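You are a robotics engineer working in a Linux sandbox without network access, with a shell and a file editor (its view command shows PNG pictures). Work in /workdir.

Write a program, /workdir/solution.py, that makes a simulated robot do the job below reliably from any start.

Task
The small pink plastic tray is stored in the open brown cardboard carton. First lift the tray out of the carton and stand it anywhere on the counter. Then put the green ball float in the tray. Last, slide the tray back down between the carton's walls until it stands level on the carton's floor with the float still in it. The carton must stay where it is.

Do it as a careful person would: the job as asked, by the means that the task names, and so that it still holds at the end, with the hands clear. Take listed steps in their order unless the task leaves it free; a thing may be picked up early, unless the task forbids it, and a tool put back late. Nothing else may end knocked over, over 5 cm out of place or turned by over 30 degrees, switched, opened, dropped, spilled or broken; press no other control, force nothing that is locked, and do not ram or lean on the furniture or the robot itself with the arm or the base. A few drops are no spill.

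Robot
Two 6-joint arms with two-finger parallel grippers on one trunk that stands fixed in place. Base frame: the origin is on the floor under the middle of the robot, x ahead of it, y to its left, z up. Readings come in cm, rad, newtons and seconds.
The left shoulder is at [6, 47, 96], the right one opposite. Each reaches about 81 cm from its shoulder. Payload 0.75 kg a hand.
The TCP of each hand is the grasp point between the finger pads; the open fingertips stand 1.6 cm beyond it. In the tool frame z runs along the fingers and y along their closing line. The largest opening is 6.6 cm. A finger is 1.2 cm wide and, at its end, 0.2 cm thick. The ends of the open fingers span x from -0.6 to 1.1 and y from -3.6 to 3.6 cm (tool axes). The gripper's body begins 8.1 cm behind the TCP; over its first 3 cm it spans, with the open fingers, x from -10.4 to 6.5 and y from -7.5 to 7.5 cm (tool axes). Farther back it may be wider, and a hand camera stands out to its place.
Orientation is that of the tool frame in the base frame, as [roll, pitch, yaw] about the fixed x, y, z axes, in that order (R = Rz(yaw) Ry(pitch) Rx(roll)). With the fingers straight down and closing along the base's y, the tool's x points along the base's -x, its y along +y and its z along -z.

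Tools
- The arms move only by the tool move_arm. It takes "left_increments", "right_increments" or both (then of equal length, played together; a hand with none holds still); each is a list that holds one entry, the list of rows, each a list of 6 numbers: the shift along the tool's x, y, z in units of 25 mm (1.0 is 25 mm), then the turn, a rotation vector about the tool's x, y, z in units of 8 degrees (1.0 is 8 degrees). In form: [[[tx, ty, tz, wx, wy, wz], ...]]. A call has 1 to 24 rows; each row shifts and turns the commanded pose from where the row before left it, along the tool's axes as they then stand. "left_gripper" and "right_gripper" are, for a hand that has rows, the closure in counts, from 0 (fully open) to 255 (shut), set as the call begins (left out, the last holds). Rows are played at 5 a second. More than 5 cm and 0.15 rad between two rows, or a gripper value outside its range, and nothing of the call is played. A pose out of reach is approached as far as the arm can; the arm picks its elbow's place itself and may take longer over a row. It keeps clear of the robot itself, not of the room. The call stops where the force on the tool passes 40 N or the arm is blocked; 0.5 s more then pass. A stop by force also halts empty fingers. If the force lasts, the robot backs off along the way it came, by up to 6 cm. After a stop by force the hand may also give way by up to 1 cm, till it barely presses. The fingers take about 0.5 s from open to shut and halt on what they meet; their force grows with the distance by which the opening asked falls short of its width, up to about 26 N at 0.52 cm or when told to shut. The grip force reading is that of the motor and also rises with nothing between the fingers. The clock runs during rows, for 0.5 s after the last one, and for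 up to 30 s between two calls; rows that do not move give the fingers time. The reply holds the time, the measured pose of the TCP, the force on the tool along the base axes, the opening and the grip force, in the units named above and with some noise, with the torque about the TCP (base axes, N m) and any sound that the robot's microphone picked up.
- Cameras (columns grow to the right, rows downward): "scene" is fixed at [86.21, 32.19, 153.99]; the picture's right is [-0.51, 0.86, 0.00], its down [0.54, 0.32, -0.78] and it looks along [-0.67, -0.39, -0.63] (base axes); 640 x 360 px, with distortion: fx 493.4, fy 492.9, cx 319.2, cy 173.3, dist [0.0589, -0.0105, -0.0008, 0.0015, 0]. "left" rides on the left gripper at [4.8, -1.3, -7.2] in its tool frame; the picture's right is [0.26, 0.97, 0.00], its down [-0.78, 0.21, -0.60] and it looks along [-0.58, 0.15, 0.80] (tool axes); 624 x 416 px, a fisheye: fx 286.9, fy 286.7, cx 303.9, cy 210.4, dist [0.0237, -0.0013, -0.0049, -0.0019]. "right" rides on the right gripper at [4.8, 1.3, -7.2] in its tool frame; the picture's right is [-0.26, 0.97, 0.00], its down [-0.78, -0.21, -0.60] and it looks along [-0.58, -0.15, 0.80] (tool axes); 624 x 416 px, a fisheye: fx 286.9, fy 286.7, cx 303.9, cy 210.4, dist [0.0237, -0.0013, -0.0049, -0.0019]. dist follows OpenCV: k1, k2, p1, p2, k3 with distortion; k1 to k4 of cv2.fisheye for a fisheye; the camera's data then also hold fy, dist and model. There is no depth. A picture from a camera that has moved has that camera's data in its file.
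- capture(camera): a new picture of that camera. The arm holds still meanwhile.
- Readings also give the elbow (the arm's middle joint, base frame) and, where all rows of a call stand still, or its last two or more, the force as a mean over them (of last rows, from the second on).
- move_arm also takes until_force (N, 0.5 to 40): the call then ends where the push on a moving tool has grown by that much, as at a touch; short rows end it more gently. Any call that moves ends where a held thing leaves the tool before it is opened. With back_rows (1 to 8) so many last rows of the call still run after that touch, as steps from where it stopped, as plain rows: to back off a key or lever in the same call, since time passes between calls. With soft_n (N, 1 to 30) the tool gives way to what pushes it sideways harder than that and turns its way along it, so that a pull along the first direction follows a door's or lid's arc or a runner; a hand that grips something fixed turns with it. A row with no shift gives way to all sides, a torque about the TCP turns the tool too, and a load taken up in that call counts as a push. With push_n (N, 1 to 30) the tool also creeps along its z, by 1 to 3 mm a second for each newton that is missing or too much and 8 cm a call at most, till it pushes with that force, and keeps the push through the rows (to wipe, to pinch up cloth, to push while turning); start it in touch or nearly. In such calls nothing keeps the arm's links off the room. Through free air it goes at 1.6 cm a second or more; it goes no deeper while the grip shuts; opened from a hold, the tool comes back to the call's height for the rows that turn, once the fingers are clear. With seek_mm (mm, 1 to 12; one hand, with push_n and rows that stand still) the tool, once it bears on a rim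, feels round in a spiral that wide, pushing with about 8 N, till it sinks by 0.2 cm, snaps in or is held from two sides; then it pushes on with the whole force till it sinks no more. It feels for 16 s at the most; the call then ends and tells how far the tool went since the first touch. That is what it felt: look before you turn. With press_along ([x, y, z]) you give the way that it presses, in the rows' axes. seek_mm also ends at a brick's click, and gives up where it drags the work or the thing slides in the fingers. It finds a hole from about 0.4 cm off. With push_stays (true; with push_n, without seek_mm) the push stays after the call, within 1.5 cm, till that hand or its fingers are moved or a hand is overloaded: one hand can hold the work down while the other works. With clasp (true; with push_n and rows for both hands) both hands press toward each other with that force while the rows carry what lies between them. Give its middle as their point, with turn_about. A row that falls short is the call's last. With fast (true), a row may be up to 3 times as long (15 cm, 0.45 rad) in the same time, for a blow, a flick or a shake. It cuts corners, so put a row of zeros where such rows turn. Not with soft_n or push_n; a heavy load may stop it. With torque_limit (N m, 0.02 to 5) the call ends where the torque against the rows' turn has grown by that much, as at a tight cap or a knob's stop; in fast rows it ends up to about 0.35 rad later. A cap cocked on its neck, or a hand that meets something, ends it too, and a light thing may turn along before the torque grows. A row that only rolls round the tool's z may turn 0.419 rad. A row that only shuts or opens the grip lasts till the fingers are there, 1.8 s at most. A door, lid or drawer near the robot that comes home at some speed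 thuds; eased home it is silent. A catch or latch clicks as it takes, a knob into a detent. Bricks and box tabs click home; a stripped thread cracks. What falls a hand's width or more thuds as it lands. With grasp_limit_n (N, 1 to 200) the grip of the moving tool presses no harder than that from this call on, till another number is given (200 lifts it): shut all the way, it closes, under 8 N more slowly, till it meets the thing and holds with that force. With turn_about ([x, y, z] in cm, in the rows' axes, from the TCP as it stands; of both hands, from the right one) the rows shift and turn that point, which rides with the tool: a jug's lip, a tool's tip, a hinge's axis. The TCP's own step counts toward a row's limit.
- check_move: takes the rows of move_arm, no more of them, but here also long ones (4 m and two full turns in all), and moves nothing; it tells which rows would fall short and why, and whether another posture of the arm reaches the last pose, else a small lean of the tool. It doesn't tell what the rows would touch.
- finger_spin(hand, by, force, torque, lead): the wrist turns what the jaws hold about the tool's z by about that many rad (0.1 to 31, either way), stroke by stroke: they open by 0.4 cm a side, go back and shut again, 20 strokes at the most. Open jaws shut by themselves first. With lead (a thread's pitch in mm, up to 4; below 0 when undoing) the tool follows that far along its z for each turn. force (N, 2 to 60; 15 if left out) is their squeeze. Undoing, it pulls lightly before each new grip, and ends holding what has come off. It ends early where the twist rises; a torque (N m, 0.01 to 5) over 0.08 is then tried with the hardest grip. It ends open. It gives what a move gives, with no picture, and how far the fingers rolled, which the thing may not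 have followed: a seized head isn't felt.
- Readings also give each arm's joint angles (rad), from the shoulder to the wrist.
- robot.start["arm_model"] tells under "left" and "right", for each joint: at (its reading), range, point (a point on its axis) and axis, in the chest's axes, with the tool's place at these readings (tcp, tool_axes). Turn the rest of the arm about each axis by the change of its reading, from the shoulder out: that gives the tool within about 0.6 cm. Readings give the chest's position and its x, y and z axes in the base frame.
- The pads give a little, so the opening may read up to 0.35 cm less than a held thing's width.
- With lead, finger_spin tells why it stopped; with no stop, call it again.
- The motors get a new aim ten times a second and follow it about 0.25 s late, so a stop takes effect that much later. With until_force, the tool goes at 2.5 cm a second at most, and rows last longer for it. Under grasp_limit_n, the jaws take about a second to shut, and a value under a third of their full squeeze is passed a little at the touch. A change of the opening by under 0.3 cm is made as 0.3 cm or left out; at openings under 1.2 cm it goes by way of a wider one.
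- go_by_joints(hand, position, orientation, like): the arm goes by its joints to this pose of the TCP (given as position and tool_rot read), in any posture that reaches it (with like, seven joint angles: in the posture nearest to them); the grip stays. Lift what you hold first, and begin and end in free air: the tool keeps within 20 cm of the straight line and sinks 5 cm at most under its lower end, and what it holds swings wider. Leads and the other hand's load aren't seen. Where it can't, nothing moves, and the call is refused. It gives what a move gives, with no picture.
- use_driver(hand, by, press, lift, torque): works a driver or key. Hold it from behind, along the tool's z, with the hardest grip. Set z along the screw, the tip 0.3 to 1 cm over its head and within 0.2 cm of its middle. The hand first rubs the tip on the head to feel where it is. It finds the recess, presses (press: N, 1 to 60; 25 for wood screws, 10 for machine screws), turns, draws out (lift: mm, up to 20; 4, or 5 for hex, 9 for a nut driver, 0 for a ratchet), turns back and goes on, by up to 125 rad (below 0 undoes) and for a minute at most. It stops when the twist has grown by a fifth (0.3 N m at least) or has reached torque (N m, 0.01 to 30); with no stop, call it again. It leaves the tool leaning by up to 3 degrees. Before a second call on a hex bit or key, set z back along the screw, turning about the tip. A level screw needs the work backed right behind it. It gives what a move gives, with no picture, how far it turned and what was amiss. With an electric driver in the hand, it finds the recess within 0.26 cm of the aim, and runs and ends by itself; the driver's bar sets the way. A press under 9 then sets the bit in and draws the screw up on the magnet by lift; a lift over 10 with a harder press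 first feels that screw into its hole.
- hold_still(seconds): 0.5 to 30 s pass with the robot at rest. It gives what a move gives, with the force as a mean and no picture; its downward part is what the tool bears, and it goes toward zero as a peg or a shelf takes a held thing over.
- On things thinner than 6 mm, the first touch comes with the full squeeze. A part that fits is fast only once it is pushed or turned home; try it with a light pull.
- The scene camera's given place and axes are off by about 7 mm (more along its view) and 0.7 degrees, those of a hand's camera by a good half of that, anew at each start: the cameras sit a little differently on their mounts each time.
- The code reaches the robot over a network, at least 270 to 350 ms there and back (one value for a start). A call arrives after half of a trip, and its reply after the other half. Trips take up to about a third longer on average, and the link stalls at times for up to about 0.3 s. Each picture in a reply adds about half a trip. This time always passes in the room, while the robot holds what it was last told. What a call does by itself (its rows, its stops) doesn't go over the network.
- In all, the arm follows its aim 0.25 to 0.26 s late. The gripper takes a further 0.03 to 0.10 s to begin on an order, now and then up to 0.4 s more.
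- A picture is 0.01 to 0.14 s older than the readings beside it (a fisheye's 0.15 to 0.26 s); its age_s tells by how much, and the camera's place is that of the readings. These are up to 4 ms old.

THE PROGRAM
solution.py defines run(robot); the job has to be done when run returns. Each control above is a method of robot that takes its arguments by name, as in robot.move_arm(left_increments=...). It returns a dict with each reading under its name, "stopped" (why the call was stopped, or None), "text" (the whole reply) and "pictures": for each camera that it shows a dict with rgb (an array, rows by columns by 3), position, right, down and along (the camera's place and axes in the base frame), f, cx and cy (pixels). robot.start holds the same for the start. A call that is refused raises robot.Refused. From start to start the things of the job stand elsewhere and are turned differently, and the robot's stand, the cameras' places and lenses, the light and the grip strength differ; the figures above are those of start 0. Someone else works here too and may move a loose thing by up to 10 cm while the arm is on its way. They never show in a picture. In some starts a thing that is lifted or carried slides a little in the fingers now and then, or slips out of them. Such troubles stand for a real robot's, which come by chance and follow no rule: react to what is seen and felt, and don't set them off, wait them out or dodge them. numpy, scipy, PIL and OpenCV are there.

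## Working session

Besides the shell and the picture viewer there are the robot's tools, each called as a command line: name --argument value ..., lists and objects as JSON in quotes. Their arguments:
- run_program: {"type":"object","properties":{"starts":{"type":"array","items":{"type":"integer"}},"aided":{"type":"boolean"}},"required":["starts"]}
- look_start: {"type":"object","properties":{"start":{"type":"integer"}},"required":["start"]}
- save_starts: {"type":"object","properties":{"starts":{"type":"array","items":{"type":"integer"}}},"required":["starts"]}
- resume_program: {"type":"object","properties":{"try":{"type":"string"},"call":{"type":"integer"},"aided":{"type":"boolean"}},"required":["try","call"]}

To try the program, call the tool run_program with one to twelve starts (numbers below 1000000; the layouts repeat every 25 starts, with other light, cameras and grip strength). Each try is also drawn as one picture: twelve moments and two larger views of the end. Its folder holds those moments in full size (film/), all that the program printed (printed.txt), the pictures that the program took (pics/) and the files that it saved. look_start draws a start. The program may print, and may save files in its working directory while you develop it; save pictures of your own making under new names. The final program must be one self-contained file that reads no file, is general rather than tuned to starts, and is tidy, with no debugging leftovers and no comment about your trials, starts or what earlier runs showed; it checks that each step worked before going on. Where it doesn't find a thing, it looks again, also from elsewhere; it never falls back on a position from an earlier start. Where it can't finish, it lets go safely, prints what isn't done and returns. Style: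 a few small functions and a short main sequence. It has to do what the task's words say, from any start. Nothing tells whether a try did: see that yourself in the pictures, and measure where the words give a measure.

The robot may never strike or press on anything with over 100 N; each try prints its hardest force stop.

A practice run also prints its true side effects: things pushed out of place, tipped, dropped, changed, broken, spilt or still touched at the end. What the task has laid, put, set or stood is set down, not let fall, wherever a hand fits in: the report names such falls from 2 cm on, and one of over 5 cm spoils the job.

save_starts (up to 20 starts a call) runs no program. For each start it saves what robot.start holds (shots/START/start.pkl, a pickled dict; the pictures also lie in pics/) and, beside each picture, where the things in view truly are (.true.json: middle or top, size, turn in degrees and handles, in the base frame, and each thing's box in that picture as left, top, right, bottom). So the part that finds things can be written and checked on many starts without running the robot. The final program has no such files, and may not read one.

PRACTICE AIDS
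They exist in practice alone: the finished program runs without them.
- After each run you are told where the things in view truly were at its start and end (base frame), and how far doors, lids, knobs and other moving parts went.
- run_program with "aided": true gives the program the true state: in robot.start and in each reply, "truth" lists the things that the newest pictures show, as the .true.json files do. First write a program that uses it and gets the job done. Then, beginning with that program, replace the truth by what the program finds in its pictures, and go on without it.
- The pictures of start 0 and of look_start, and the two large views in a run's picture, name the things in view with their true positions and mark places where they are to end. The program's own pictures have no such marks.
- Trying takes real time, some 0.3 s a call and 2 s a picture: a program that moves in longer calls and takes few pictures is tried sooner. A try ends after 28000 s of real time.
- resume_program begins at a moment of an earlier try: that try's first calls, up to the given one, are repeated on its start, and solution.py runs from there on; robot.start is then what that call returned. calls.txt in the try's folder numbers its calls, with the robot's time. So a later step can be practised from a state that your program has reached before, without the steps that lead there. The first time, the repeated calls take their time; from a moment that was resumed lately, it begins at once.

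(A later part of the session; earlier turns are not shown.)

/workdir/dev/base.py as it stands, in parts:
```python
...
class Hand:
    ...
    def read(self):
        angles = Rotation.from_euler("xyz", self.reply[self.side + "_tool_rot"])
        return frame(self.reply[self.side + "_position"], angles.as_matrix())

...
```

```bash
cd /workdir/dev; cat p3.py harness.py
```

```text
# -------------------------------------------------------- cameras and arms

class Trouble(Exception):
    """A step did not come out as it should."""


class Eye:
    """A camera, and what its pictures have told about the error of its readings."""

    def __init__(self, robot, name):
        self.robot, self.name, self.load = robot, name, {}
        self.mount = self.read_mount = np.eye(4)
        self.offset, self.twist = np.zeros(3), np.eye(3)
        self.slack = [1] * 3 + [0.01] * 3

    @property
    def pose(self):
        return frame(self.read[:3, 3] + self.offset, self.read[:3, :3] @ self.twist)

    def learn(self, pose):
        self.offset, self.twist = pose[:3, 3] - self.read[:3, 3], self.read[:3, :3].T @ pose[:3, :3]

    def capture(self):
        view = View(self.robot.capture(camera=self.name)["pictures"][self.name])
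        self.read = view.pose @ inv(self.read_mount)
        return view

    def fingers(self):
        return []


class Hand(Eye):
    """An arm with its camera. load holds the poses, in the tool frame, of what it carries."""

    def __init__(self, robot, name):
        super().__init__(robot, name)
        self.note(robot.start)
        self.command, self.play, self.calibrated = self.read, np.zeros(7), False
        self.mount = self.read_mount = inv(self.read) @ View(robot.start["pictures"][name]).pose
        self.slack = [0.7] * 3 + [0.05] * 3
        self.arm = {key: np.array(value) for key, value in robot.start["arm_model"][name].items()}
        shoulder, elbow, wrist = self.arm["point"][[1, 3, 5]]
        self.shoulder = shoulder + robot.start["chest position"]
        self.span, self.length = norm(elbow - shoulder) + norm(wrist - elbow), norm(self.arm["tcp"] - wrist)
        self.home = frame(self.shoulder * [1, 0.65, 1] + [26, 0, 16], leaning(0, 0))

    def note(self, reply):
        angles = Rotation.from_euler("xyz", reply[self.name + "_tool_rot"])
        self.read = frame(reply[self.name + "_position"], angles.as_matrix())
        self.opening, self.joints = reply[self.name + "_grip_width"], np.array(reply[self.name + "_joint angles"])

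    @property
    def held(self):
        return next(iter(self.load), None)

    @property
    def grasp(self):
        return self.load.get(self.held, np.eye(4))

    def fingers(self):
        return finger_pair(FINGER_TIP, self.opening) + finger_pair(FINGER_ROOT, self.opening)

    def calibrate(self):
        """Finds the camera's true place on the hand from the fingers' outlines."""
        poses, matched, expected = fit(self.capture(), np.eye(4), {"rig": self.mount, "fingers": np.eye(4)},
                                       {"rig": [0.4] * 3 + [0.007] * 3}, "fingers", self.fingers()[:2],
                                       lambda _: self.fingers()[2:], (35, 20, 10, 5, 3, 3))
        self.calibrated = matched > 0.7 * expected
        if self.calibrated:
            self.mount = poses["rig"]

    def spare(self, poses):
        """How much farther the arm could stretch at these poses."""
        wrists = poses[..., :3, 3] - self.offset - self.length * poses[..., :3, :3] @ self.twist[2]
        return self.span - norm(wrists - self.shoulder, axis=-1)

    def within_reach(self, pose):
        """The pose, leaned away from the shoulder as far as it takes to get there."""
        axis = np.cross(pose[:3, 2], pose[:3, 3] - self.shoulder)
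        for _ in range(70):
            if self.spare(pose) < 1:
                pose = nudge(pose, np.r_[0, 0, 0, 0.01 * axis / norm(axis)])
        return pose

    def jacobian(self, joints):
        pose, hinges = np.eye(4), []
        for axis, point, angle in zip(self.arm["axis"], self.arm["point"], joints - self.arm["at"]):
            hinges.append((pose[:3, :3] @ axis, place(pose, point)))
            pose = pose @ nudge(frame(point), np.r_[0, 0, 0, axis * angle]) @ frame(-point)
        return np.array([np.r_[np.cross(axis, place(pose, self.arm["tcp"]) - point), axis] for axis, point in hinges]).T

    def send(self, rows, **options):
        """Plays the rows, and tells whether they ran to their end."""
        reply = self.robot.move_arm(**{self.name + "_increments": [rows]}, **options)
        self.note(reply)
        if reply["stopped"]:
            self.command, self.play = self.read, np.zeros(7)
        if self.load and self.opening < 0.4 * WIDTH[self.held]:
            name, self.load = self.held, {}
            raise Trouble(f"the {name} slipped out of the fingers")
        return not reply["stopped"]

    def grip(self, opening, **options):
        counts = round(255 * (1 - opening / FULL_OPENING))
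        self.send([[0] * 6] * 4, **{self.name + "_gripper": counts}, **options)

    def move(self, goal, pace):
        """A straight move, with each joint's command leading by what its friction holds back."""
        step = step_between(self.pose, self.within_reach(goal))
        count = int(np.clip(np.ceil(max(norm(step[:3]) / pace, norm(step[3:]) / 0.08)), 2, 24))
        joints, path, weight = self.joints, [self.command], np.array([1, 1, 1, 20, 20, 20])
        lead = self.jacobian(joints) @ self.play
        for i in range(1, count + 1):
            jacobian = self.jacobian(joints)
            weighted = jacobian.T * weight ** 2
            turns = np.linalg.solve(weighted @ jacobian + 0.5 * np.eye(7), weighted @ step / count)
            joints = joints + turns
            self.play = (self.play + (10 * turns).clip(-JOINT_PLAY, JOINT_PLAY)).clip(-JOINT_PLAY, JOINT_PLAY)
            path.append(nudge(path[0], step * i / count + jacobian @ self.play - lead))
        self.command = path[-1]
        legs = [inv(a) @ b for a, b in zip(path, path[1:])]
        return self.send([[*(leg[:3, 3] / 2.5), *(np.degrees(rotvec(leg[:3, :3])) / 8)] for leg in legs])

    def go(self, goal, pace=2.0, runs=2):
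        """Moves to the goal. Near full stretch friction alone can trip the force stop, so a stop is tried again."""
        for _ in range(7):
            runs -= self.move(goal, pace)
            miss, pace = norm((self.pose - goal)[:3, 3]), 1.0
            if miss < 0.35 or runs < (miss < 1.8):
                break
        if miss > 1.8:
            raise Trouble(f"the {self.name} hand is blocked")


# ---- development harness
import pickle as _pk, time as _tm, traceback as _tb, builtins as _bi
np.set_printoptions(precision=2, suppress=True, linewidth=220)
_LOG, _LOOKS, _TRUTH, _OUT = [], [], {}, []
def _say(*a): _OUT.append(' '.join(str(x) for x in a))
def print(*a): _say('>>>', *a); _bi.print('[%d]' % len(_LOG), *a)
class _Spy:
    def __init__(s, r): s.r, s.start, s.Refused = r, r.start, r.Refused; s.note(r.start)
    def note(s, rep):
        if rep.get('truth'): _TRUTH.clear()
        for t in rep.get('truth') or []:
            _TRUTH[{'pink desk tray': 'tray', 'ball float': 'ball', 'open line carton': 'carton'}.get(t['name'], t['name'])] = t
    def __getattr__(s, n):
        def call(**k):
            rep = getattr(s.r, n)(**k); s.note(rep)
            _LOG.append((n, k, {a: b for a, b in rep.items() if a != 'pictures'}))
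            if rep.get('stopped'): print('STOPPED', rep['stopped'][:110])
            extra = [l for l in rep['text'].split('\n') if not l.startswith(('time', 'left', 'right', 'chest', 'taken', 'stop'))]
            if extra: print('TEXT', extra)
            return rep
        return call
_run, _look, _go, _grip, _fit, _SH = run, Bench.look, Hand.go, Hand.grip, fit, []
def fit(*a):
    r = _fit(*a); _SH.append((a[4], r[1], r[2])); return r
def _look2(b, eye, radius=15):
    before = dict(things=dict(b.things), offset=eye.offset, twist=eye.twist, mount=eye.mount, read_mount=eye.read_mount, load=dict(eye.load), opening=getattr(eye, 'opening', None), name=eye.name, radius=radius)
    _SH.clear(); seen = _look(b, eye, radius); _LOOKS.append(dict(call=len(_LOG), before=before, things=dict(b.things), rig=eye.pose, seen=seen, truth=dict(_TRUTH)))
    _say('[%d] look' % len(_LOG), eye.name, 'off', eye.offset, np.degrees(rotvec(eye.twist)).round(1), 'edge', None if b.edge is None else (inv(b.things['carton']) @ b.edge)[0, 3].round(1))
    for n in SHAPES:
        sh = [s[1:] for s in _SH if s[0] == n]; line = '      %-6s %s %s' % (n, 'seen' if n in seen else '----', sh[:2] + ([len(sh), max(sh[2:])] if sh[2:] else []))
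        if n in seen and 'carton' in b.things:
            p = inv(b.things['carton']) @ b.things[n]; c = place(p, [0, 0, 1.8 * (n == 'tray')])
            if n == 'carton': line += ' %s %.1f' % (b.things[n][:3, 3], heading(b.things[n]))
            else: line += ' %s' % c + (' yaw %.1f tilt %.1f' % (heading(p), tilt(p)) if n == 'tray' else '')
            if n in eye.load: line += ' inhand %s %s' % (eye.load[n][:3, 3], np.degrees(rotvec(eye.load[n][:3, :3] @ (leaning(0, 30) if n == 'tray' else eye.load[n][:3, :3].T))).round(1))
            if n != 'carton' and n in _TRUTH and _C: line += '  ERR %s' % (c - np.array(_TRUTH[n]['centre']) + _C[0]) + (' true yaw %s tilt %s' % (_TRUTH[n]['yaw'] + 90, _TRUTH[n]['tilt']) if n == 'tray' else '')
        if 'carton' in _TRUTH: _C[:] = [np.array([*_TRUTH['carton']['centre'][:2], 92])]
        _say(line)
    return seen
_C = []
def _go2(h, goal, pace=2.0, runs=2):
    n = len(_LOG)
    try: _go(h, goal, pace, runs)
    finally: _say('[%d] go %s x%d' % (len(_LOG), h.name, len(_LOG) - n), goal[:3, 3], 'az %.0f lean %.0f' % (np.degrees(np.arctan2(goal[1, 2], goal[0, 2])), 180 - tilt(goal)), 'err', (h.pose - goal)[:3, 3], 'spare %.1f' % h.spare(goal), 'open', h.opening)
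def _grip2(h, o, **k):
    try: _grip(h, o, **k)
    finally: _say('[%d] grip' % len(_LOG), h.name, o, '->', h.opening)
Bench.look, Hand.go, Hand.grip = _look2, _go2, _grip2
def _wrap(n):
    f = globals()[n]
    def g(*a): _say('==', n, *[x for x in a if isinstance(x, str)]); return f(*a)
    globals()[n] = g
for _n in 'survey stand_tray fill_tray return_tray take_ball_aside free_hands pick_up let_go approach'.split(): _wrap(_n)
def run(robot):
    t0 = _tm.process_time()
    try: _run(_Spy(robot))
    except Exception: print(_tb.format_exc())
    _say('cpu', round(_tm.process_time() - t0, 1)); open('trace.txt', 'w').write('\n'.join(_OUT) + '\n')
    _pk.dump(dict(start={k: v for k, v in robot.start.items() if k != 'pictures'}, log=_LOG, looks=_LOOKS), open('log.pkl', 'wb'))
```

```bash
cd /workdir/dev; cat p4.py
```

```text
class Bench:
    """The cameras and hands, and where the things and the counter's edge were last seen."""

    def __init__(self, robot):
        self.scene, self.left, self.right = Eye(robot, "scene"), Hand(robot, "left"), Hand(robot, "right")
        self.hands, self.things, self.edge, self.set_down = (self.right, self.left), {}, None, set()

    def look(self, eye, radius=15):
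        """Takes a picture, brings all poses up to date, and returns the names of the things seen."""
        self.view, seen = eye.capture(), set()
        poses = {name: levelled(pose) if tilt(pose) < 5 or name == "ball" else pose for name, pose in self.things.items()}
        poses["rig"] = eye.pose
        for name in SHAPES:
            poses.update({n: poses["rig"] @ pose for n, pose in eye.load.items() if n not in seen})
            found = locate(self.view, eye, poses, name, radius)
            if found:
                poses, seen = found, seen | {name}
        eye.learn(poses.pop("rig"))
        eye.load = {name: inv(eye.pose) @ poses[name] for name in eye.load}
        self.things = poses
        return seen

    def ball_in_tray(self):
        x, y, z = (inv(self.things["tray"]) @ self.things["ball"])[:3, 3]
        return abs(x) < 2 and -6 < y < DIVIDER_Y - 1 and z < TRAY_FLOOR + BALL_RADIUS + 0.9

    def tray_in_carton(self):
        pose = inv(self.things["carton"]) @ self.things["tray"]
        return (abs(pose[:3, 3] - [0, 0, CARTON_FLOOR]) < [3, 2, 0.8]).all() and tilt(pose) < 5

    def tray_on_counter(self):
        pose = inv(self.things["carton"]) @ self.things["tray"]
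        return (abs(pose[:2, 3]) > [8, 10]).any() and pose[2, 3] < 1.5 and tilt(pose) < 8


# ---------------------------------------------------------------- planning

def clearance(poses, opening, things, load):
    """The least gap between the things and a hand with its load, for each of the hand's poses."""
    parts = finger_pair(FINGER_TIP, opening) + finger_pair(FINGER_ROOT, opening) + PALM
    parts += [place(pose, BULK[name]) for name, pose in load.items()]
    skins = [place(pose, SKIN[name]) for name, pose in things.items() if name not in load]
    points = (np.vstack([[0, 0, 0], *skins]) - poses[:, None, :3, 3]) @ poses[:, :3, :3]
    return np.min([gap(points, part).min(1) for part in parts], 0)


def risk(hand, poses, opening, things, load):
    """Grows as the arm nears its full stretch and as the hand nears a thing; 1 is at the limit."""
    return np.exp(-hand.spare(poses) / 3) + np.exp(-clearance(poses, opening, things, load) / 0.35)


def tray_grips(tray, leans=(30, 22, 38), shifts=(0, 0.7, 1.4)):
    """Ways to pinch the divider, in the tray's frame."""
    divider = frame(PINCH, turn("z", 180 * round(heading(tray) / 180)))
    return np.array([divider @ frame([shift, 0, 0], leaning(0, lean)) @ frame([-PAD_X, 0, -TIP_Z])
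                     for lean in leans for shift in shifts])


def ball_grips(hand, centre, grasp):
    """Poses of the hand that have the ball at centre, the most natural first."""
    radial = np.degrees(np.arctan2(*(centre - hand.shoulder)[1::-1]))
    return np.array([frame(centre, leaning(radial + swing, lean)) @ frame(-grasp)
                     for lean in (30, 38, 20, 45) for swing in (0, -12, 12, -24, 24, -36, 36, -50, 50, -65, 65)])


def safest(hand, poses, opening, things, load):
    """The first of the poses that is about as safe as any, and its risk."""
    risks = risk(hand, poses, opening, things, load)
    best = np.argmax(risks < risks.min() + 0.05)
    return poses[best], risks[best]


def grip_on(bench, hand, name, *destinations):
    """The safest pose from which to take a thing, and its risk. A grip on the tray also suits its destination."""
    pose = bench.things[name]
    if name == "ball":
        grips = ball_grips(hand, pose[:3, 3], BALL_GRASP)
        return safest(hand, grips, FULL_OPENING, {n: p for n, p in bench.things.items() if n != name}, {})
    grips, carton = tray_grips(pose), {"carton": bench.things["carton"]}
    risks = sum(risk(hand, where @ grips, OPEN[name], carton, {}) for where in (pose, *destinations))
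    return pose @ grips[risks.argmin()], risks.min()


def seat_in_carton(bench, shift):
    carton = bench.things["carton"]
    if abs(heading(inv(carton) @ bench.things["tray"])) > 90:
        carton = carton @ HALF_TURN
    return frame([shift, 0, 0]) @ carton @ frame([0, -0.25, CARTON_FLOOR])


def ball_into(hand, tray, carton, grasp=BALL_GRASP):
    grips = ball_grips(hand, place(tray, BALL_SEAT), grasp)
    return safest(hand, grips, RELEASE["ball"], {"tray": tray, "carton": carton}, {})


def tray_spot(bench, hand, avoid):
    """The place on the counter, clear of the things to avoid, that both arms reach best, and its risk."""
    carton, tray = bench.things["carton"], bench.things["tray"]
    grip, forward = tray_grips(tray)[0], 180 * round(heading(tray) / 180)
    places = place(bench.edge, box(np.arange(3.5, 24, 0.5), np.arange(-26, 26, 0.5), [0]))
    spots = np.concatenate([np.tile(frame(rotation=turn("z", forward + yaw)), (len(places), 1, 1))
                            for yaw in range(-40, 21, 10)])
    spots[:, :3, 3] = np.tile(places, (7, 1))
    rim = np.einsum("nij,kj->nki", spots[:, :3, :3], TRAY_OUTLINE) + spots[:, None, :3, 3]
    risks = np.exp((0.8 - place(inv(bench.edge), rim)[..., 0].min(1)) / 0.4)
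    for name in avoid:
        risks += np.exp((ROOM[name] - gap(rim, place(bench.things[name], BULK[name])).min(1)) / 0.4)
    risks += sum(np.exp(-arm.spare(spots @ grip) / 3) for arm in {hand, bench.left})
    risks += 0.005 * norm(spots[:, :3, 3] - tray[:3, 3], axis=1)
    filling = np.exp(-bench.right.spare(spots @ frame(BALL_SEAT, leaning(forward + 50, 45))) / 3)
    best = np.inf, None
    for i in np.argsort(risks + filling)[:300]:
        if risks[i] + filling[i] < best[0]:
            total = risks[i] + np.exp(-clearance((spots[i] @ grip)[None], OPEN["tray"], {"carton": carton}, {})[0] / 0.35)
            if total + filling[i] < best[0]:
                best = min(best, (total + ball_into(bench.right, spots[i], carton)[1], spots[i]), key=lambda b: b[0])
    return best[::-1]


# ------------------------------------------------------------------- moves

def travel(bench, hand, goal):
    """Rises if need be, then crosses to the goal, or to above it, on the lowest way that clears everything."""
    for floor in np.arange(COUNTER, COUNTER + 30, 0.5):
        start, end = (raised(pose, max(0, floor - pose[2, 3])) for pose in (hand.pose, goal))
        way = np.array([nudge(start, share * step_between(start, end)) for share in np.linspace(0, 1, 25)])
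        if clearance(way, hand.opening, bench.things, hand.load).min() > HEADROOM:
            break
    if start[2, 3] > hand.pose[2, 3] + 0.3:
        hand.go(start, pace=1.5)
    hand.go(end)
    return end


def park(bench, hand):
    travel(bench, hand, hand.home)
    if not hand.calibrated:
        hand.calibrate()


def survey(bench):
    """Looks from one place after another until every thing has been seen."""
    before = {name: bench.things.pop(name) for name in ("tray", "ball") if name in bench.things}
    missing = set(SHAPES) - bench.look(bench.scene, np.inf)
    for hand in bench.hands:
        park(bench, hand)
    if missing:
        missing -= bench.look(bench.scene, np.inf)
    places = [pose[:2, 3] for name, pose in {**before, **bench.things}.items() if name in missing or name == "carton"]
    for x, y in places + [(x, y) for x in (45, 60) for y in (-10, 10, -30, 30, -50, 50)]:
        hand = bench.right if y < 0 else bench.left
        view = frame([x - 8, y, COUNTER + 18], leaning(0, 0))
        if missing and hand.spare(view) > -12:
            travel(bench, hand, view)
            missing -= bench.look(hand, np.inf)
            park(bench, hand)
    return missing


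def line_up(bench, hand, base, relation, offset, tolerance):
    """Looks and corrects until the hand stands offset from its goal. Returns the goal, or None if that has jumped."""
    for _ in range(4):
        if base not in bench.look(hand) and base != "carton":
            raise Trouble(f"the {base} is not where it was")
        if len(hand.load) > 1 and not green_in_tray(bench.view, hand.pose @ hand.mount, bench.things["tray"]):
            raise Trouble("the ball has left the tray")
        goal = bench.things[base] @ relation @ inv(hand.grasp)
        miss = step_between(hand.within_reach(frame(offset) @ goal), hand.pose)
        aside = norm(np.cross(miss[:3], offset)) / norm(offset) + 4 * norm(miss[3:] * [0.5, 0.5, 1])
        if aside < tolerance:
            return goal
        if aside > 3:
            break
        hand.go(frame(offset) @ goal)
        tolerance += 0.15
    hand.go(frame(offset * max(0, 6 / norm(offset) - 1)) @ hand.pose)
    return None


def approach(bench, hand, base, choose, tolerance=0.45):
    """Brings the hand to the pose that choose() names, keeping it true to the base thing by looking.

    An empty hand comes in along its fingers, and a load straight down.
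    """
    for _ in range(4):
        goal, danger = choose()
        if danger > 6:
            raise Trouble(f"the {hand.name} hand has no room or reach at the {base}")
        way, legs = (np.array([0, 0, 1]), [2.5, 1.2, -0.3]) if hand.load else (-goal[:3, 2], [9, 3.5, 0])
        relation = inv(bench.things[base]) @ goal @ hand.grasp
        offset = (travel(bench, hand, frame(way * legs[0]) @ goal) - goal)[:3, 3]
        for leg in legs[1:]:
            goal, offset = line_up(bench, hand, base, relation, offset, tolerance), way * leg
            if goal is None:
                break
            hand.go(frame(offset) @ goal, pace=1.0, runs=1 if leg < 0 else 2)
        else:
            return
    raise Trouble(f"the {hand.name} hand does not settle at the {base}")


def pick_up(bench, hand, name, *destinations):
    hand.grip(OPEN[name])
    approach(bench, hand, name, lambda: grip_on(bench, hand, name, *destinations))
    hand.grip(0, grasp_limit_n=SQUEEZE[name])
    if not 0.5 * WIDTH[name] < hand.opening < WIDTH[name] + 0.4:
        raise Trouble(f"the fingers missed the {name}")
    names = [name] + ["ball"] * int(name == "tray" and bench.ball_in_tray())
    hand.load, hand.origin = {n: inv(hand.pose) @ bench.things[n] for n in names}, bench.things[name]
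    if name == "tray":
        hand.load[name] = pinched(hand.grasp)
    bench.set_down.discard(name)
    hand.go(raised(hand.pose, 2), pace=0.8, runs=1)
    bench.look(hand)


def let_go(bench, hand):
    """Opens, draws back along the fingers, and looks at what is left there."""
    name, opening = hand.held, RELEASE.get(hand.held, hand.opening + 1.3)
    bench.things.update({n: hand.pose @ pose for n, pose in hand.load.items()})
    bench.set_down.add(name)
    hand.load = {}
    hand.grip(min(opening, FULL_OPENING))
    hand.go(hand.pose @ frame([0, 0, -7]), pace=1.2, runs=1)
    hand.grip(FULL_OPENING if name != "tray" else 4)
    return bench.look(hand)


# ------------------------------------------------------------------- steps

def best_hand(bench, name):
    """The hand whose job the thing is, unless only the other reaches it."""
    usual, other = bench.hands if name == "ball" else bench.hands[::-1]
    return usual if other.load or grip_on(bench, usual, name)[1] < max(3, grip_on(bench, other, name)[1]) else other


def find_edge(bench):
    hand, carton = bench.left, bench.things["carton"]
    travel(bench, hand, frame([min(31, carton[0, 3] - 8), carton[1, 3] + 3, COUNTER + 18], leaning(0, 0)))
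    if "carton" not in bench.look(hand):
        raise Trouble("the carton is not where it was")
    bench.edge = counter_edge(bench.view, hand, bench.things["carton"])


def take_ball_aside(bench, spot):
    """Takes the ball off the tray's spot, and keeps hold of it there on the counter."""
    hand, aside = bench.right, bench.things["ball"].copy()
    aside[1, 3] = spot[1, 3] - 24
    park(bench, bench.left)
    pick_up(bench, hand, "ball")
    goal = frame(aside[:3, 3], hand.pose[:3, :3]) @ frame(-hand.grasp[:3, 3])
    travel(bench, hand, raised(goal, 1))
    hand.go(goal, pace=0.8, runs=1)
    hand.origin = bench.things["ball"] = goal @ hand.grasp


def stand_tray(bench):
    if bench.edge is None:
        find_edge(bench)
    hand = best_hand(bench, "tray")
    spot, danger = tray_spot(bench, hand, ["carton"])
    if not bench.right.load and not bench.ball_in_tray():
        clear_spot, clear_danger = tray_spot(bench, hand, ["carton", "ball"])
        if clear_danger < danger + 0.5 or hand is bench.right:
            spot = clear_spot
        else:
            take_ball_aside(bench, spot)
    pick_up(bench, hand, "tray", spot)
    approach(bench, hand, "carton", lambda: (spot @ inv(hand.grasp), 0), tolerance=0.8)
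    if "tray" not in let_go(bench, hand) or not bench.tray_on_counter():
        raise Trouble("the tray does not stand on the counter")
    park(bench, hand)


def fill_tray(bench):
    hand = bench.right if bench.right.load else best_hand(bench, "ball")
    if not hand.load:
        pick_up(bench, hand, "ball")
    approach(bench, hand, "tray",
             lambda: ball_into(hand, bench.things["tray"], bench.things["carton"], hand.grasp[:3, 3]))
    if not let_go(bench, hand) >= {"tray", "ball"} or not bench.ball_in_tray():
        raise Trouble("the ball is not seen in the tray")
    park(bench, hand)


def return_tray(bench):
    hand = bench.left

    def seat():
        poses = np.array([seat_in_carton(bench, shift) @ inv(hand.grasp) for shift in (0, 0.5, 1)])
        return safest(hand, poses, RELEASE["tray"], bench.things, hand.load)

    pick_up(bench, hand, "tray", seat_in_carton(bench, 0.5))
    approach(bench, hand, "carton", seat)
    if let_go(bench, hand) != set(SHAPES) or not (bench.tray_in_carton() and bench.ball_in_tray()):
        raise Trouble("the tray is not seen level in the carton with the ball in it")
    park(bench, hand)


def tray_is_ready(bench):
    """Whether the tray has been stood on the counter where the ball can be put in."""
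    return ("tray" in bench.set_down and bench.tray_on_counter()
            and ball_into(bench.right, bench.things["tray"], bench.things["carton"])[1] < 3)


def free_hands(bench):
    """Puts back whatever is still held, and takes the hands away from the things."""
    for hand in bench.hands[::-1]:
        try:
            if hand.load:
                travel(bench, hand, raised(hand.origin @ inv(hand.grasp), 1))
                hand.go(hand.origin @ inv(hand.grasp), pace=1.0, runs=1)
            if hand.pose[2, 3] < COUNTER + 12:
                let_go(bench, hand)
            park(bench, hand)
        except Trouble as trouble:
            print(f"While freeing the hands: {trouble}.")


def run(robot):
    bench = Bench(robot)
    for _ in range(ROUNDS):
        try:
            missing = survey(bench)
            if missing:
                print(f"The {' and the '.join(sorted(missing))} cannot be found.")
                break
            if not bench.ball_in_tray():
                if not tray_is_ready(bench):
                    stand_tray(bench)
                fill_tray(bench)
            if best_hand(bench, "tray") is not bench.left:
                stand_tray(bench)
            return_tray(bench)
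            print("Done: the tray stands in the carton with the ball in it.")
            return
        except Trouble as trouble:
            print(f"Trouble: {trouble}.")
            free_hands(bench)
    print("Not done: the tray is not back in the carton with the ball in it.")
```

```bash
cd /workdir/dev; cat t_plan.py; cat p1.py p2.py p3.py p4.py > main.py; time python t_plan.py 2>&1 | tail -80
```

```text
import time
for f in ('p1','p2','p3','p4'): exec(open(f+'.py').read())
from replay import *; from layouts import layouts
np.set_printoptions(precision=1,suppress=True,linewidth=220); LY=layouts()
B=Bench(Fake('../runs/005_start0'))
for i,(E,c,b) in enumerate(LY):
    B.things={'carton':frame([*c,92]),'tray':frame([*c,92.4]),'ball':frame([*b,94.1])}; B.edge=frame([E-.4,c[1],92]); out=[]
    for avoid in (('carton','ball'),('carton',)):
        t=time.time(); s,r=tray_spot(B,B.left,avoid); g=s@inv(B.things["tray"])@grip_on(B,B.left,"tray",s)[0]; p,rr=ball_into(B.right,s,B.things['carton']); rim=place(s,TRAY_OUTLINE)
        out.append(f"| {r:.2f} {s[:2,3]} yaw {heading(s):.0f} edge {rim[:,0].min()-E+.4:.1f} gap {gap(rim,place(B.things['carton'],BULK['carton'])).min():.1f} L {B.left.spare(g):.1f} R {B.right.spare(p):.1f} az {np.degrees(np.arctan2(p[1,2],p[0,2])):.0f} lean {180-tilt(p):.0f} cl {clearance(p[None],4.9,{'tray':s,'carton':B.things['carton']},{})[0]:.1f} t{time.time()-t:.1f}")
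    p,r=grip_on(B,B.right,'ball'); g,r2=grip_on(B,B.left,"tray",s)
    print(i,c,*out,'| ball %.2f %.0f tray %.2f %.1f %.0f'%(r,180-tilt(p),r2,place(g,[PAD_X,0,TIP_Z])[0]-c[0],180-tilt(g)))
    c0=B.things['tray']; B.things['tray']=s; g,r2=grip_on(B,B.left,'tray',seat_in_carton(B,.5)); print('      back: risk %.2f shift %.1f lean %.0f spare %.1f'%(r2,place(inv(s)@g,[PAD_X,0,TIP_Z])[0],180-tilt(g),B.left.spare(g)))
0 [45.9, 12.0] | 0.69 [42.6 -5. ] yaw 0 edge 2.5 gap 2.5 L 4.7 R 9.6 az -2 lean 30 cl 0.6 t1.3 | 0.65 [43.1 -5.5] yaw -10 edge 1.9 gap 2.6 L 5.3 R 6.2 az -18 lean 20 cl 0.9 t1.4 | ball 0.03 38 tray 0.62 1.4 38
      back: risk 0.44 shift 0.7 lean 38 spare 5.7
1 [45.9, 7.0] | 0.25 [33.6 -2. ] yaw 0 edge 3.5 gap 3.5 L 8.5 R 8.9 az -8 lean 20 cl 0.9 t3.3 | 0.25 [33.6 -2. ] yaw 0 edge 3.5 gap 3.5 L 8.5 R 8.9 az -8 lean 20 cl 0.9 t2.8 | ball 0.02 30 tray 0.26 0.0 22
      back: risk 0.26 shift -0.0 lean 30 spare 9.9
2 [49.9, 12.0] | 0.38 [38.6  0. ] yaw 10 edge 2.4 gap 2.8 L 7.2 R 8.1 az 4 lean 30 cl 0.7 t3.4 | 0.38 [38.6  0. ] yaw 10 edge 2.4 gap 2.8 L 7.2 R 8.1 az 4 lean 30 cl 0.7 t2.8 | ball 0.06 45 tray 0.28 0.0 22
      back: risk 0.28 shift -0.0 lean 30 spare 8.4
3 [50.3, 2.0] | 0.40 [37.1 -1.5] yaw 0 edge 2.0 gap 4.4 L 10.0 R 6.7 az -11 lean 20 cl 0.7 t3.3 | 0.40 [37.1 -1.5] yaw 0 edge 2.0 gap 4.4 L 10.0 R 6.7 az -11 lean 20 cl 0.7 t2.8 | ball 0.03 30 tray 0.57 1.4 38
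      back: risk 0.41 shift 0.7 lean 38 spare 10.3
4 [40.1, 12.0] | 0.47 [39.1 -6. ] yaw -10 edge 2.9 gap 3.1 L 3.6 R 10.4 az -15 lean 30 cl 0.6 t1.9 | 0.46 [39.1 -6. ] yaw -10 edge 2.9 gap 3.1 L 3.6 R 10.4 az -15 lean 30 cl 0.6 t1.3 | ball 0.04 30 tray 0.47 0.0 22
      back: risk 0.37 shift 0.0 lean 30 spare 5.5
5 [42.9, 12.0] | 2.35 [55.6  3.5] yaw 10 edge 14.4 gap 2.9 L 1.9 R 2.1 az 20 lean 45 cl 0.0 t2.6 | 0.66 [43.1 -6. ] yaw -10 edge 1.9 gap 3.1 L 4.9 R 6.6 az -18 lean 20 cl 0.9 t1.4 | ball 0.03 38 tray 0.64 1.4 38
      back: risk 0.46 shift 0.7 lean 38 spare 5.3
6 [45.9, 12.0] | 2.75 [57.1  1. ] yaw 0 edge 17.0 gap 2.5 L 0.1 R 1.3 az 6 lean 45 cl 0.1 t3.0 | 0.65 [43.1 -5.5] yaw -10 edge 1.9 gap 2.6 L 5.3 R 6.2 az -18 lean 20 cl 0.9 t1.4 | ball 0.03 38 tray 0.62 1.4 38
      back: risk 0.44 shift 0.7 lean 38 spare 5.7
7 [42.1, 12.0] | 0.69 [36.6 -5.5] yaw 0 edge 1.5 gap 3.0 L 4.3 R 11.5 az 2 lean 20 cl 0.6 t1.3 | 0.46 [39.1 -6. ] yaw -10 edge 2.9 gap 3.1 L 3.6 R 10.4 az -15 lean 30 cl 0.6 t1.9 | ball 0.05 30 tray 0.47 0.0 22
      back: risk 0.35 shift 0.7 lean 38 spare 7.0
8 [44.1, 12.0] | 0.66 [43.1 -6. ] yaw -10 edge 1.9 gap 3.1 L 4.9 R 6.6 az -18 lean 20 cl 0.9 t1.4 | 0.66 [43.6 -6. ] yaw -10 edge 2.4 gap 3.1 L 4.6 R 6.3 az -19 lean 20 cl 0.8 t1.3 | ball 0.05 45 tray 0.65 1.4 38
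      back: risk 0.46 shift 0.7 lean 38 spare 5.1
9 [37.0, 17.0] | 0.60 [36.6 -1. ] yaw 0 edge 1.5 gap 3.5 L 8.1 R 6.6 az -10 lean 20 cl 0.8 t1.2 | 0.40 [38.6 -1. ] yaw 10 edge 2.4 gap 3.1 L 6.4 R 8.9 az 3 lean 30 cl 0.7 t2.1 | ball 0.05 38 tray 0.27 0.0 22
      back: risk 0.27 shift 0.0 lean 22 spare 6.4
10 [38.9, 7.0] | 0.57 [ 34.1 -10.5] yaw -10 edge 2.9 gap 2.6 L 4.4 R 15.2 az -14 lean 20 cl 0.7 t1.8 | 0.57 [ 34.1 -10.5] yaw -10 edge 2.9 gap 2.6 L 4.4 R 15.2 az -14 lean 20 cl 0.7 t2.0 | ball 0.01 30 tray 0.65 1.4 38
      back: risk 0.46 shift 0.7 lean 38 spare 4.8
11 [44.5, 7.0] | 3.17 [56.6  0.5] yaw 0 edge 16.5 gap 3.4 L 1.7 R -0.6 az 18 lean 30 cl 0.1 t3.2 | 1.38 [42.1 -9.5] yaw 0 edge 2.0 gap 2.0 L 1.3 R 13.0 az -5 lean 30 cl 0.7 t2.3 | ball 0.02 30 tray 1.18 0.7 38
      back: risk 0.95 shift 0.7 lean 38 spare 1.3
12 [46.9, 7.0] | 1.37 [ 43.1 -10. ] yaw -10 edge 1.9 gap 2.1 L 1.9 R 10.7 az -6 lean 20 cl 0.6 t1.1 | 1.37 [ 43.1 -10. ] yaw -10 edge 1.9 gap 2.1 L 1.9 R 10.7 az -6 lean 20 cl 0.6 t0.7 | ball 0.05 38 tray 1.07 0.7 38
      back: risk 0.84 shift 0.7 lean 38 spare 1.9
13 [44.0, 12.0] | 0.46 [39.1 -6. ] yaw -10 edge 2.9 gap 3.1 L 3.6 R 10.4 az -15 lean 30 cl 0.6 t1.9 | 0.45 [39.1 -6. ] yaw -10 edge 2.9 gap 3.1 L 3.6 R 10.4 az -15 lean 30 cl 0.6 t2.1 | ball 0.05 38 tray 0.47 0.0 22
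      back: risk 0.35 shift 0.7 lean 38 spare 7.0
14 [36.2, 12.0] | 1.38 [49.6  5. ] yaw 20 edge 12.5 gap 2.6 L 4.2 R 2.9 az 25 lean 38 cl 0.3 t3.2 | 0.71 [39.6 -5.5] yaw -10 edge 3.4 gap 2.6 L 3.7 R 9.7 az -15 lean 30 cl 0.6 t2.7 | ball 0.03 30 tray 0.46 0.0 22
      back: risk 0.46 shift -0.0 lean 22 spare 3.7
15 [37.2, 12.0] | 1.47 [51.1  3.5] yaw 10 edge 14.9 gap 4.1 L 3.0 R 1.8 az 11 lean 38 cl 0.4 t2.3 | 0.48 [39.1 -6.5] yaw -10 edge 2.9 gap 3.6 L 3.1 R 10.7 az -15 lean 30 cl 0.7 t1.4 | ball 0.02 30 tray 0.52 0.0 22
      back: risk 0.38 shift 0.7 lean 38 spare 6.6
16 [36.5, 17.0] | 0.62 [36.6 -2. ] yaw 0 edge 1.5 gap 4.5 L 7.3 R 7.4 az -10 lean 20 cl 0.7 t1.2 | 0.41 [39.1 -1. ] yaw 10 edge 2.9 gap 3.1 L 6.1 R 8.6 az 3 lean 30 cl 0.6 t1.9 | ball 0.06 38 tray 0.28 0.0 22
      back: risk 0.28 shift 0.0 lean 22 spare 6.1
17 [48.0, 12.0] | 0.83 [42.1 -5.5] yaw 0 edge 2.0 gap 3.0 L 4.5 R 10.3 az -2 lean 30 cl 0.6 t0.9 | 0.63 [43.6 -5.5] yaw -10 edge 2.4 gap 2.6 L 5.0 R 5.9 az -18 lean 20 cl 0.9 t1.5 | ball 0.06 38 tray 0.61 1.4 38
      back: risk 0.42 shift 0.7 lean 38 spare 5.5
18 [49.5, 12.0] | 0.39 [38.6  0. ] yaw 10 edge 2.4 gap 2.6 L 7.2 R 8.1 az 4 lean 30 cl 0.7 t2.8 | 0.39 [38.6  0. ] yaw 10 edge 2.4 gap 2.6 L 7.2 R 8.1 az 4 lean 30 cl 0.7 t1.9 | ball 0.09 38 tray 0.28 0.0 22
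      back: risk 0.28 shift -0.0 lean 30 spare 8.4
19 [46.4, 12.0] | 0.64 [43.1 -5.5] yaw -10 edge 1.9 gap 2.6 L 5.3 R 6.2 az -18 lean 20 cl 0.9 t1.1 | 0.64 [43.1 -5.5] yaw -10 edge 1.9 gap 2.6 L 5.3 R 6.2 az -18 lean 20 cl 0.9 t0.8 | ball 0.06 45 tray 0.62 1.4 38
      back: risk 0.42 shift 0.7 lean 38 spare 5.7
20 [41.1, 12.0] | 2.09 [54.6  3.5] yaw 10 edge 13.4 gap 3.7 L 0.7 R 1.1 az 9 lean 45 cl 0.3 t2.9 | 0.67 [42.6 -5. ] yaw 0 edge 2.5 gap 2.5 L 4.7 R 9.6 az -2 lean 30 cl 0.6 t1.6 | ball 0.05 30 tray 0.65 1.4 38
      back: risk 0.48 shift 0.7 lean 38 spare 5.0
21 [45.9, 12.0] | 0.26 [33.6 -2. ] yaw 0 edge 3.5 gap 3.5 L 8.5 R 8.9 az -8 lean 20 cl 0.9 t3.3 | 0.26 [33.6 -2. ] yaw 0 edge 3.5 gap 3.5 L 8.5 R 8.9 az -8 lean 20 cl 0.9 t2.8 | ball 0.06 38 tray 0.23 0.0 22
      back: risk 0.23 shift -0.0 lean 22 spare 8.5
22 [44.9, 7.0] | 3.45 [56.1  1.5] yaw -10 edge 14.9 gap 1.9 L 1.7 R 1.9 az 79 lean 45 cl -0.3 t3.0 | 1.38 [42.1 -9.5] yaw 0 edge 2.0 gap 2.0 L 1.3 R 13.0 az -5 lean 30 cl 0.7 t1.8 | ball 0.02 30 tray 1.17 0.7 38
      back: risk 0.94 shift 0.7 lean 38 spare 1.3
23 [38.3, 7.0] | 1.53 [50.6  0.5] yaw 0 edge 15.5 gap 3.6 L 3.9 R 3.5 az 22 lean 30 cl 0.1 t3.1 | 1.48 [49.6 -1. ] yaw -10 edge 13.4 gap 2.2 L 1.7 R 1.6 az 10 lean 20 cl 0.3 t2.8 | ball 0.00 30 tray 0.73 0.0 22
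      back: risk 0.54 shift 0.7 lean 30 spare 3.6
24 [48.8, 12.0] | 0.73 [42.1 -5. ] yaw 0 edge 2.0 gap 2.5 L 4.9 R 9.9 az -2 lean 30 cl 0.5 t0.8 | 0.63 [43.6 -5.5] yaw -10 edge 2.4 gap 2.6 L 5.0 R 5.9 az -18 lean 20 cl 0.9 t1.5 | ball 0.05 38 tray 0.61 1.4 38
      back: risk 0.42 shift 0.7 lean 38 spare 5.5
real	1m43.150s
user	2m0.069s
sys	0m1.275s
```

View /workdir/start0/pics/000_scene.png

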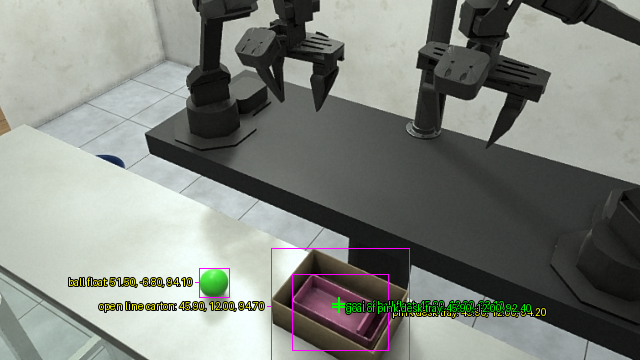

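```bash
cd /workdir/dev; python - <<'E'
s=open('p4.py').read()
s=s.replace('''    return pose @ grips[risks.argmin()], risks.min()
''','''    best = np.argmax(risks < risks.min() + 0.2)
    return pose @ grips[best], risks[best]
''')
open('p4.py','w').write(s)
s=open('p3.py').read()
s=s.replace('''            if miss < 0.35 or runs < (miss < 1.8):
''','''            if miss < 0.35 or runs < (miss < 1.8):
''')
open('p3.py','w').write(s)
E
cat p1.py p2.py p3.py p4.py > main.py; cat main.py harness.py > ../solution.py; python t_plan.py 2>&1 | sed -e 's/.*| ball/ball/' | paste - - 
```

```text
ball 0.03 38 tray 0.68 0.0 30	      back: risk 0.48 shift 0.0 lean 30 spare 4.1
ball 0.02 30 tray 0.26 0.0 22	      back: risk 0.26 shift -0.0 lean 30 spare 9.9
ball 0.06 45 tray 0.48 0.0 30	      back: risk 0.28 shift -0.0 lean 30 spare 8.4
ball 0.03 30 tray 0.64 0.0 30	      back: risk 0.47 shift -0.0 lean 30 spare 9.1
ball 0.04 30 tray 0.57 0.0 30	      back: risk 0.37 shift 0.0 lean 30 spare 5.5
ball 0.03 38 tray 0.71 0.0 30	      back: risk 0.51 shift 0.0 lean 30 spare 3.7
ball 0.03 38 tray 0.68 0.0 30	      back: risk 0.48 shift 0.0 lean 30 spare 4.1
ball 0.05 30 tray 0.57 0.0 30	      back: risk 0.36 shift 0.0 lean 30 spare 5.5
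ball 0.05 45 tray 0.73 0.0 30	      back: risk 0.53 shift 0.0 lean 30 spare 3.5
ball 0.05 38 tray 0.27 0.0 22	      back: risk 0.28 shift 0.0 lean 30 spare 7.5
ball 0.01 30 tray 0.73 0.0 30	      back: risk 0.52 shift -0.0 lean 30 spare 3.5
ball 0.02 30 tray 1.18 0.7 38	      back: risk 1.08 shift 0.0 lean 38 spare 1.6
ball 0.05 38 tray 1.07 0.7 38	      back: risk 0.96 shift 0.0 lean 38 spare 2.3
ball 0.05 38 tray 0.57 0.0 30	      back: risk 0.36 shift 0.0 lean 30 spare 5.5
ball 0.03 30 tray 0.46 0.0 22	      back: risk 0.60 shift -0.0 lean 30 spare 5.7
ball 0.02 30 tray 0.61 0.0 30	      back: risk 0.40 shift 0.0 lean 30 spare 5.1
ball 0.06 38 tray 0.28 0.0 22	      back: risk 0.28 shift 0.0 lean 30 spare 7.3
ball 0.06 38 tray 0.69 0.0 30	      back: risk 0.49 shift 0.0 lean 30 spare 3.9
ball 0.09 38 tray 0.48 0.0 30	      back: risk 0.28 shift -0.0 lean 30 spare 8.4
ball 0.06 45 tray 0.67 0.0 30	      back: risk 0.47 shift 0.0 lean 30 spare 4.1
ball 0.05 30 tray 0.71 0.0 30	      back: risk 0.51 shift -0.0 lean 30 spare 3.7
ball 0.06 38 tray 0.23 0.0 22	      back: risk 0.24 shift -0.0 lean 30 spare 9.9
ball 0.02 30 tray 1.17 0.7 38	      back: risk 1.08 shift 0.0 lean 38 spare 1.6
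ball 0.00 30 tray 0.76 0.0 30	      back: risk 0.56 shift -0.0 lean 30 spare 4.1
ball 0.05 38 tray 0.69 0.0 30	      back: risk 0.49 shift 0.0 lean 30 spare 3.9
```

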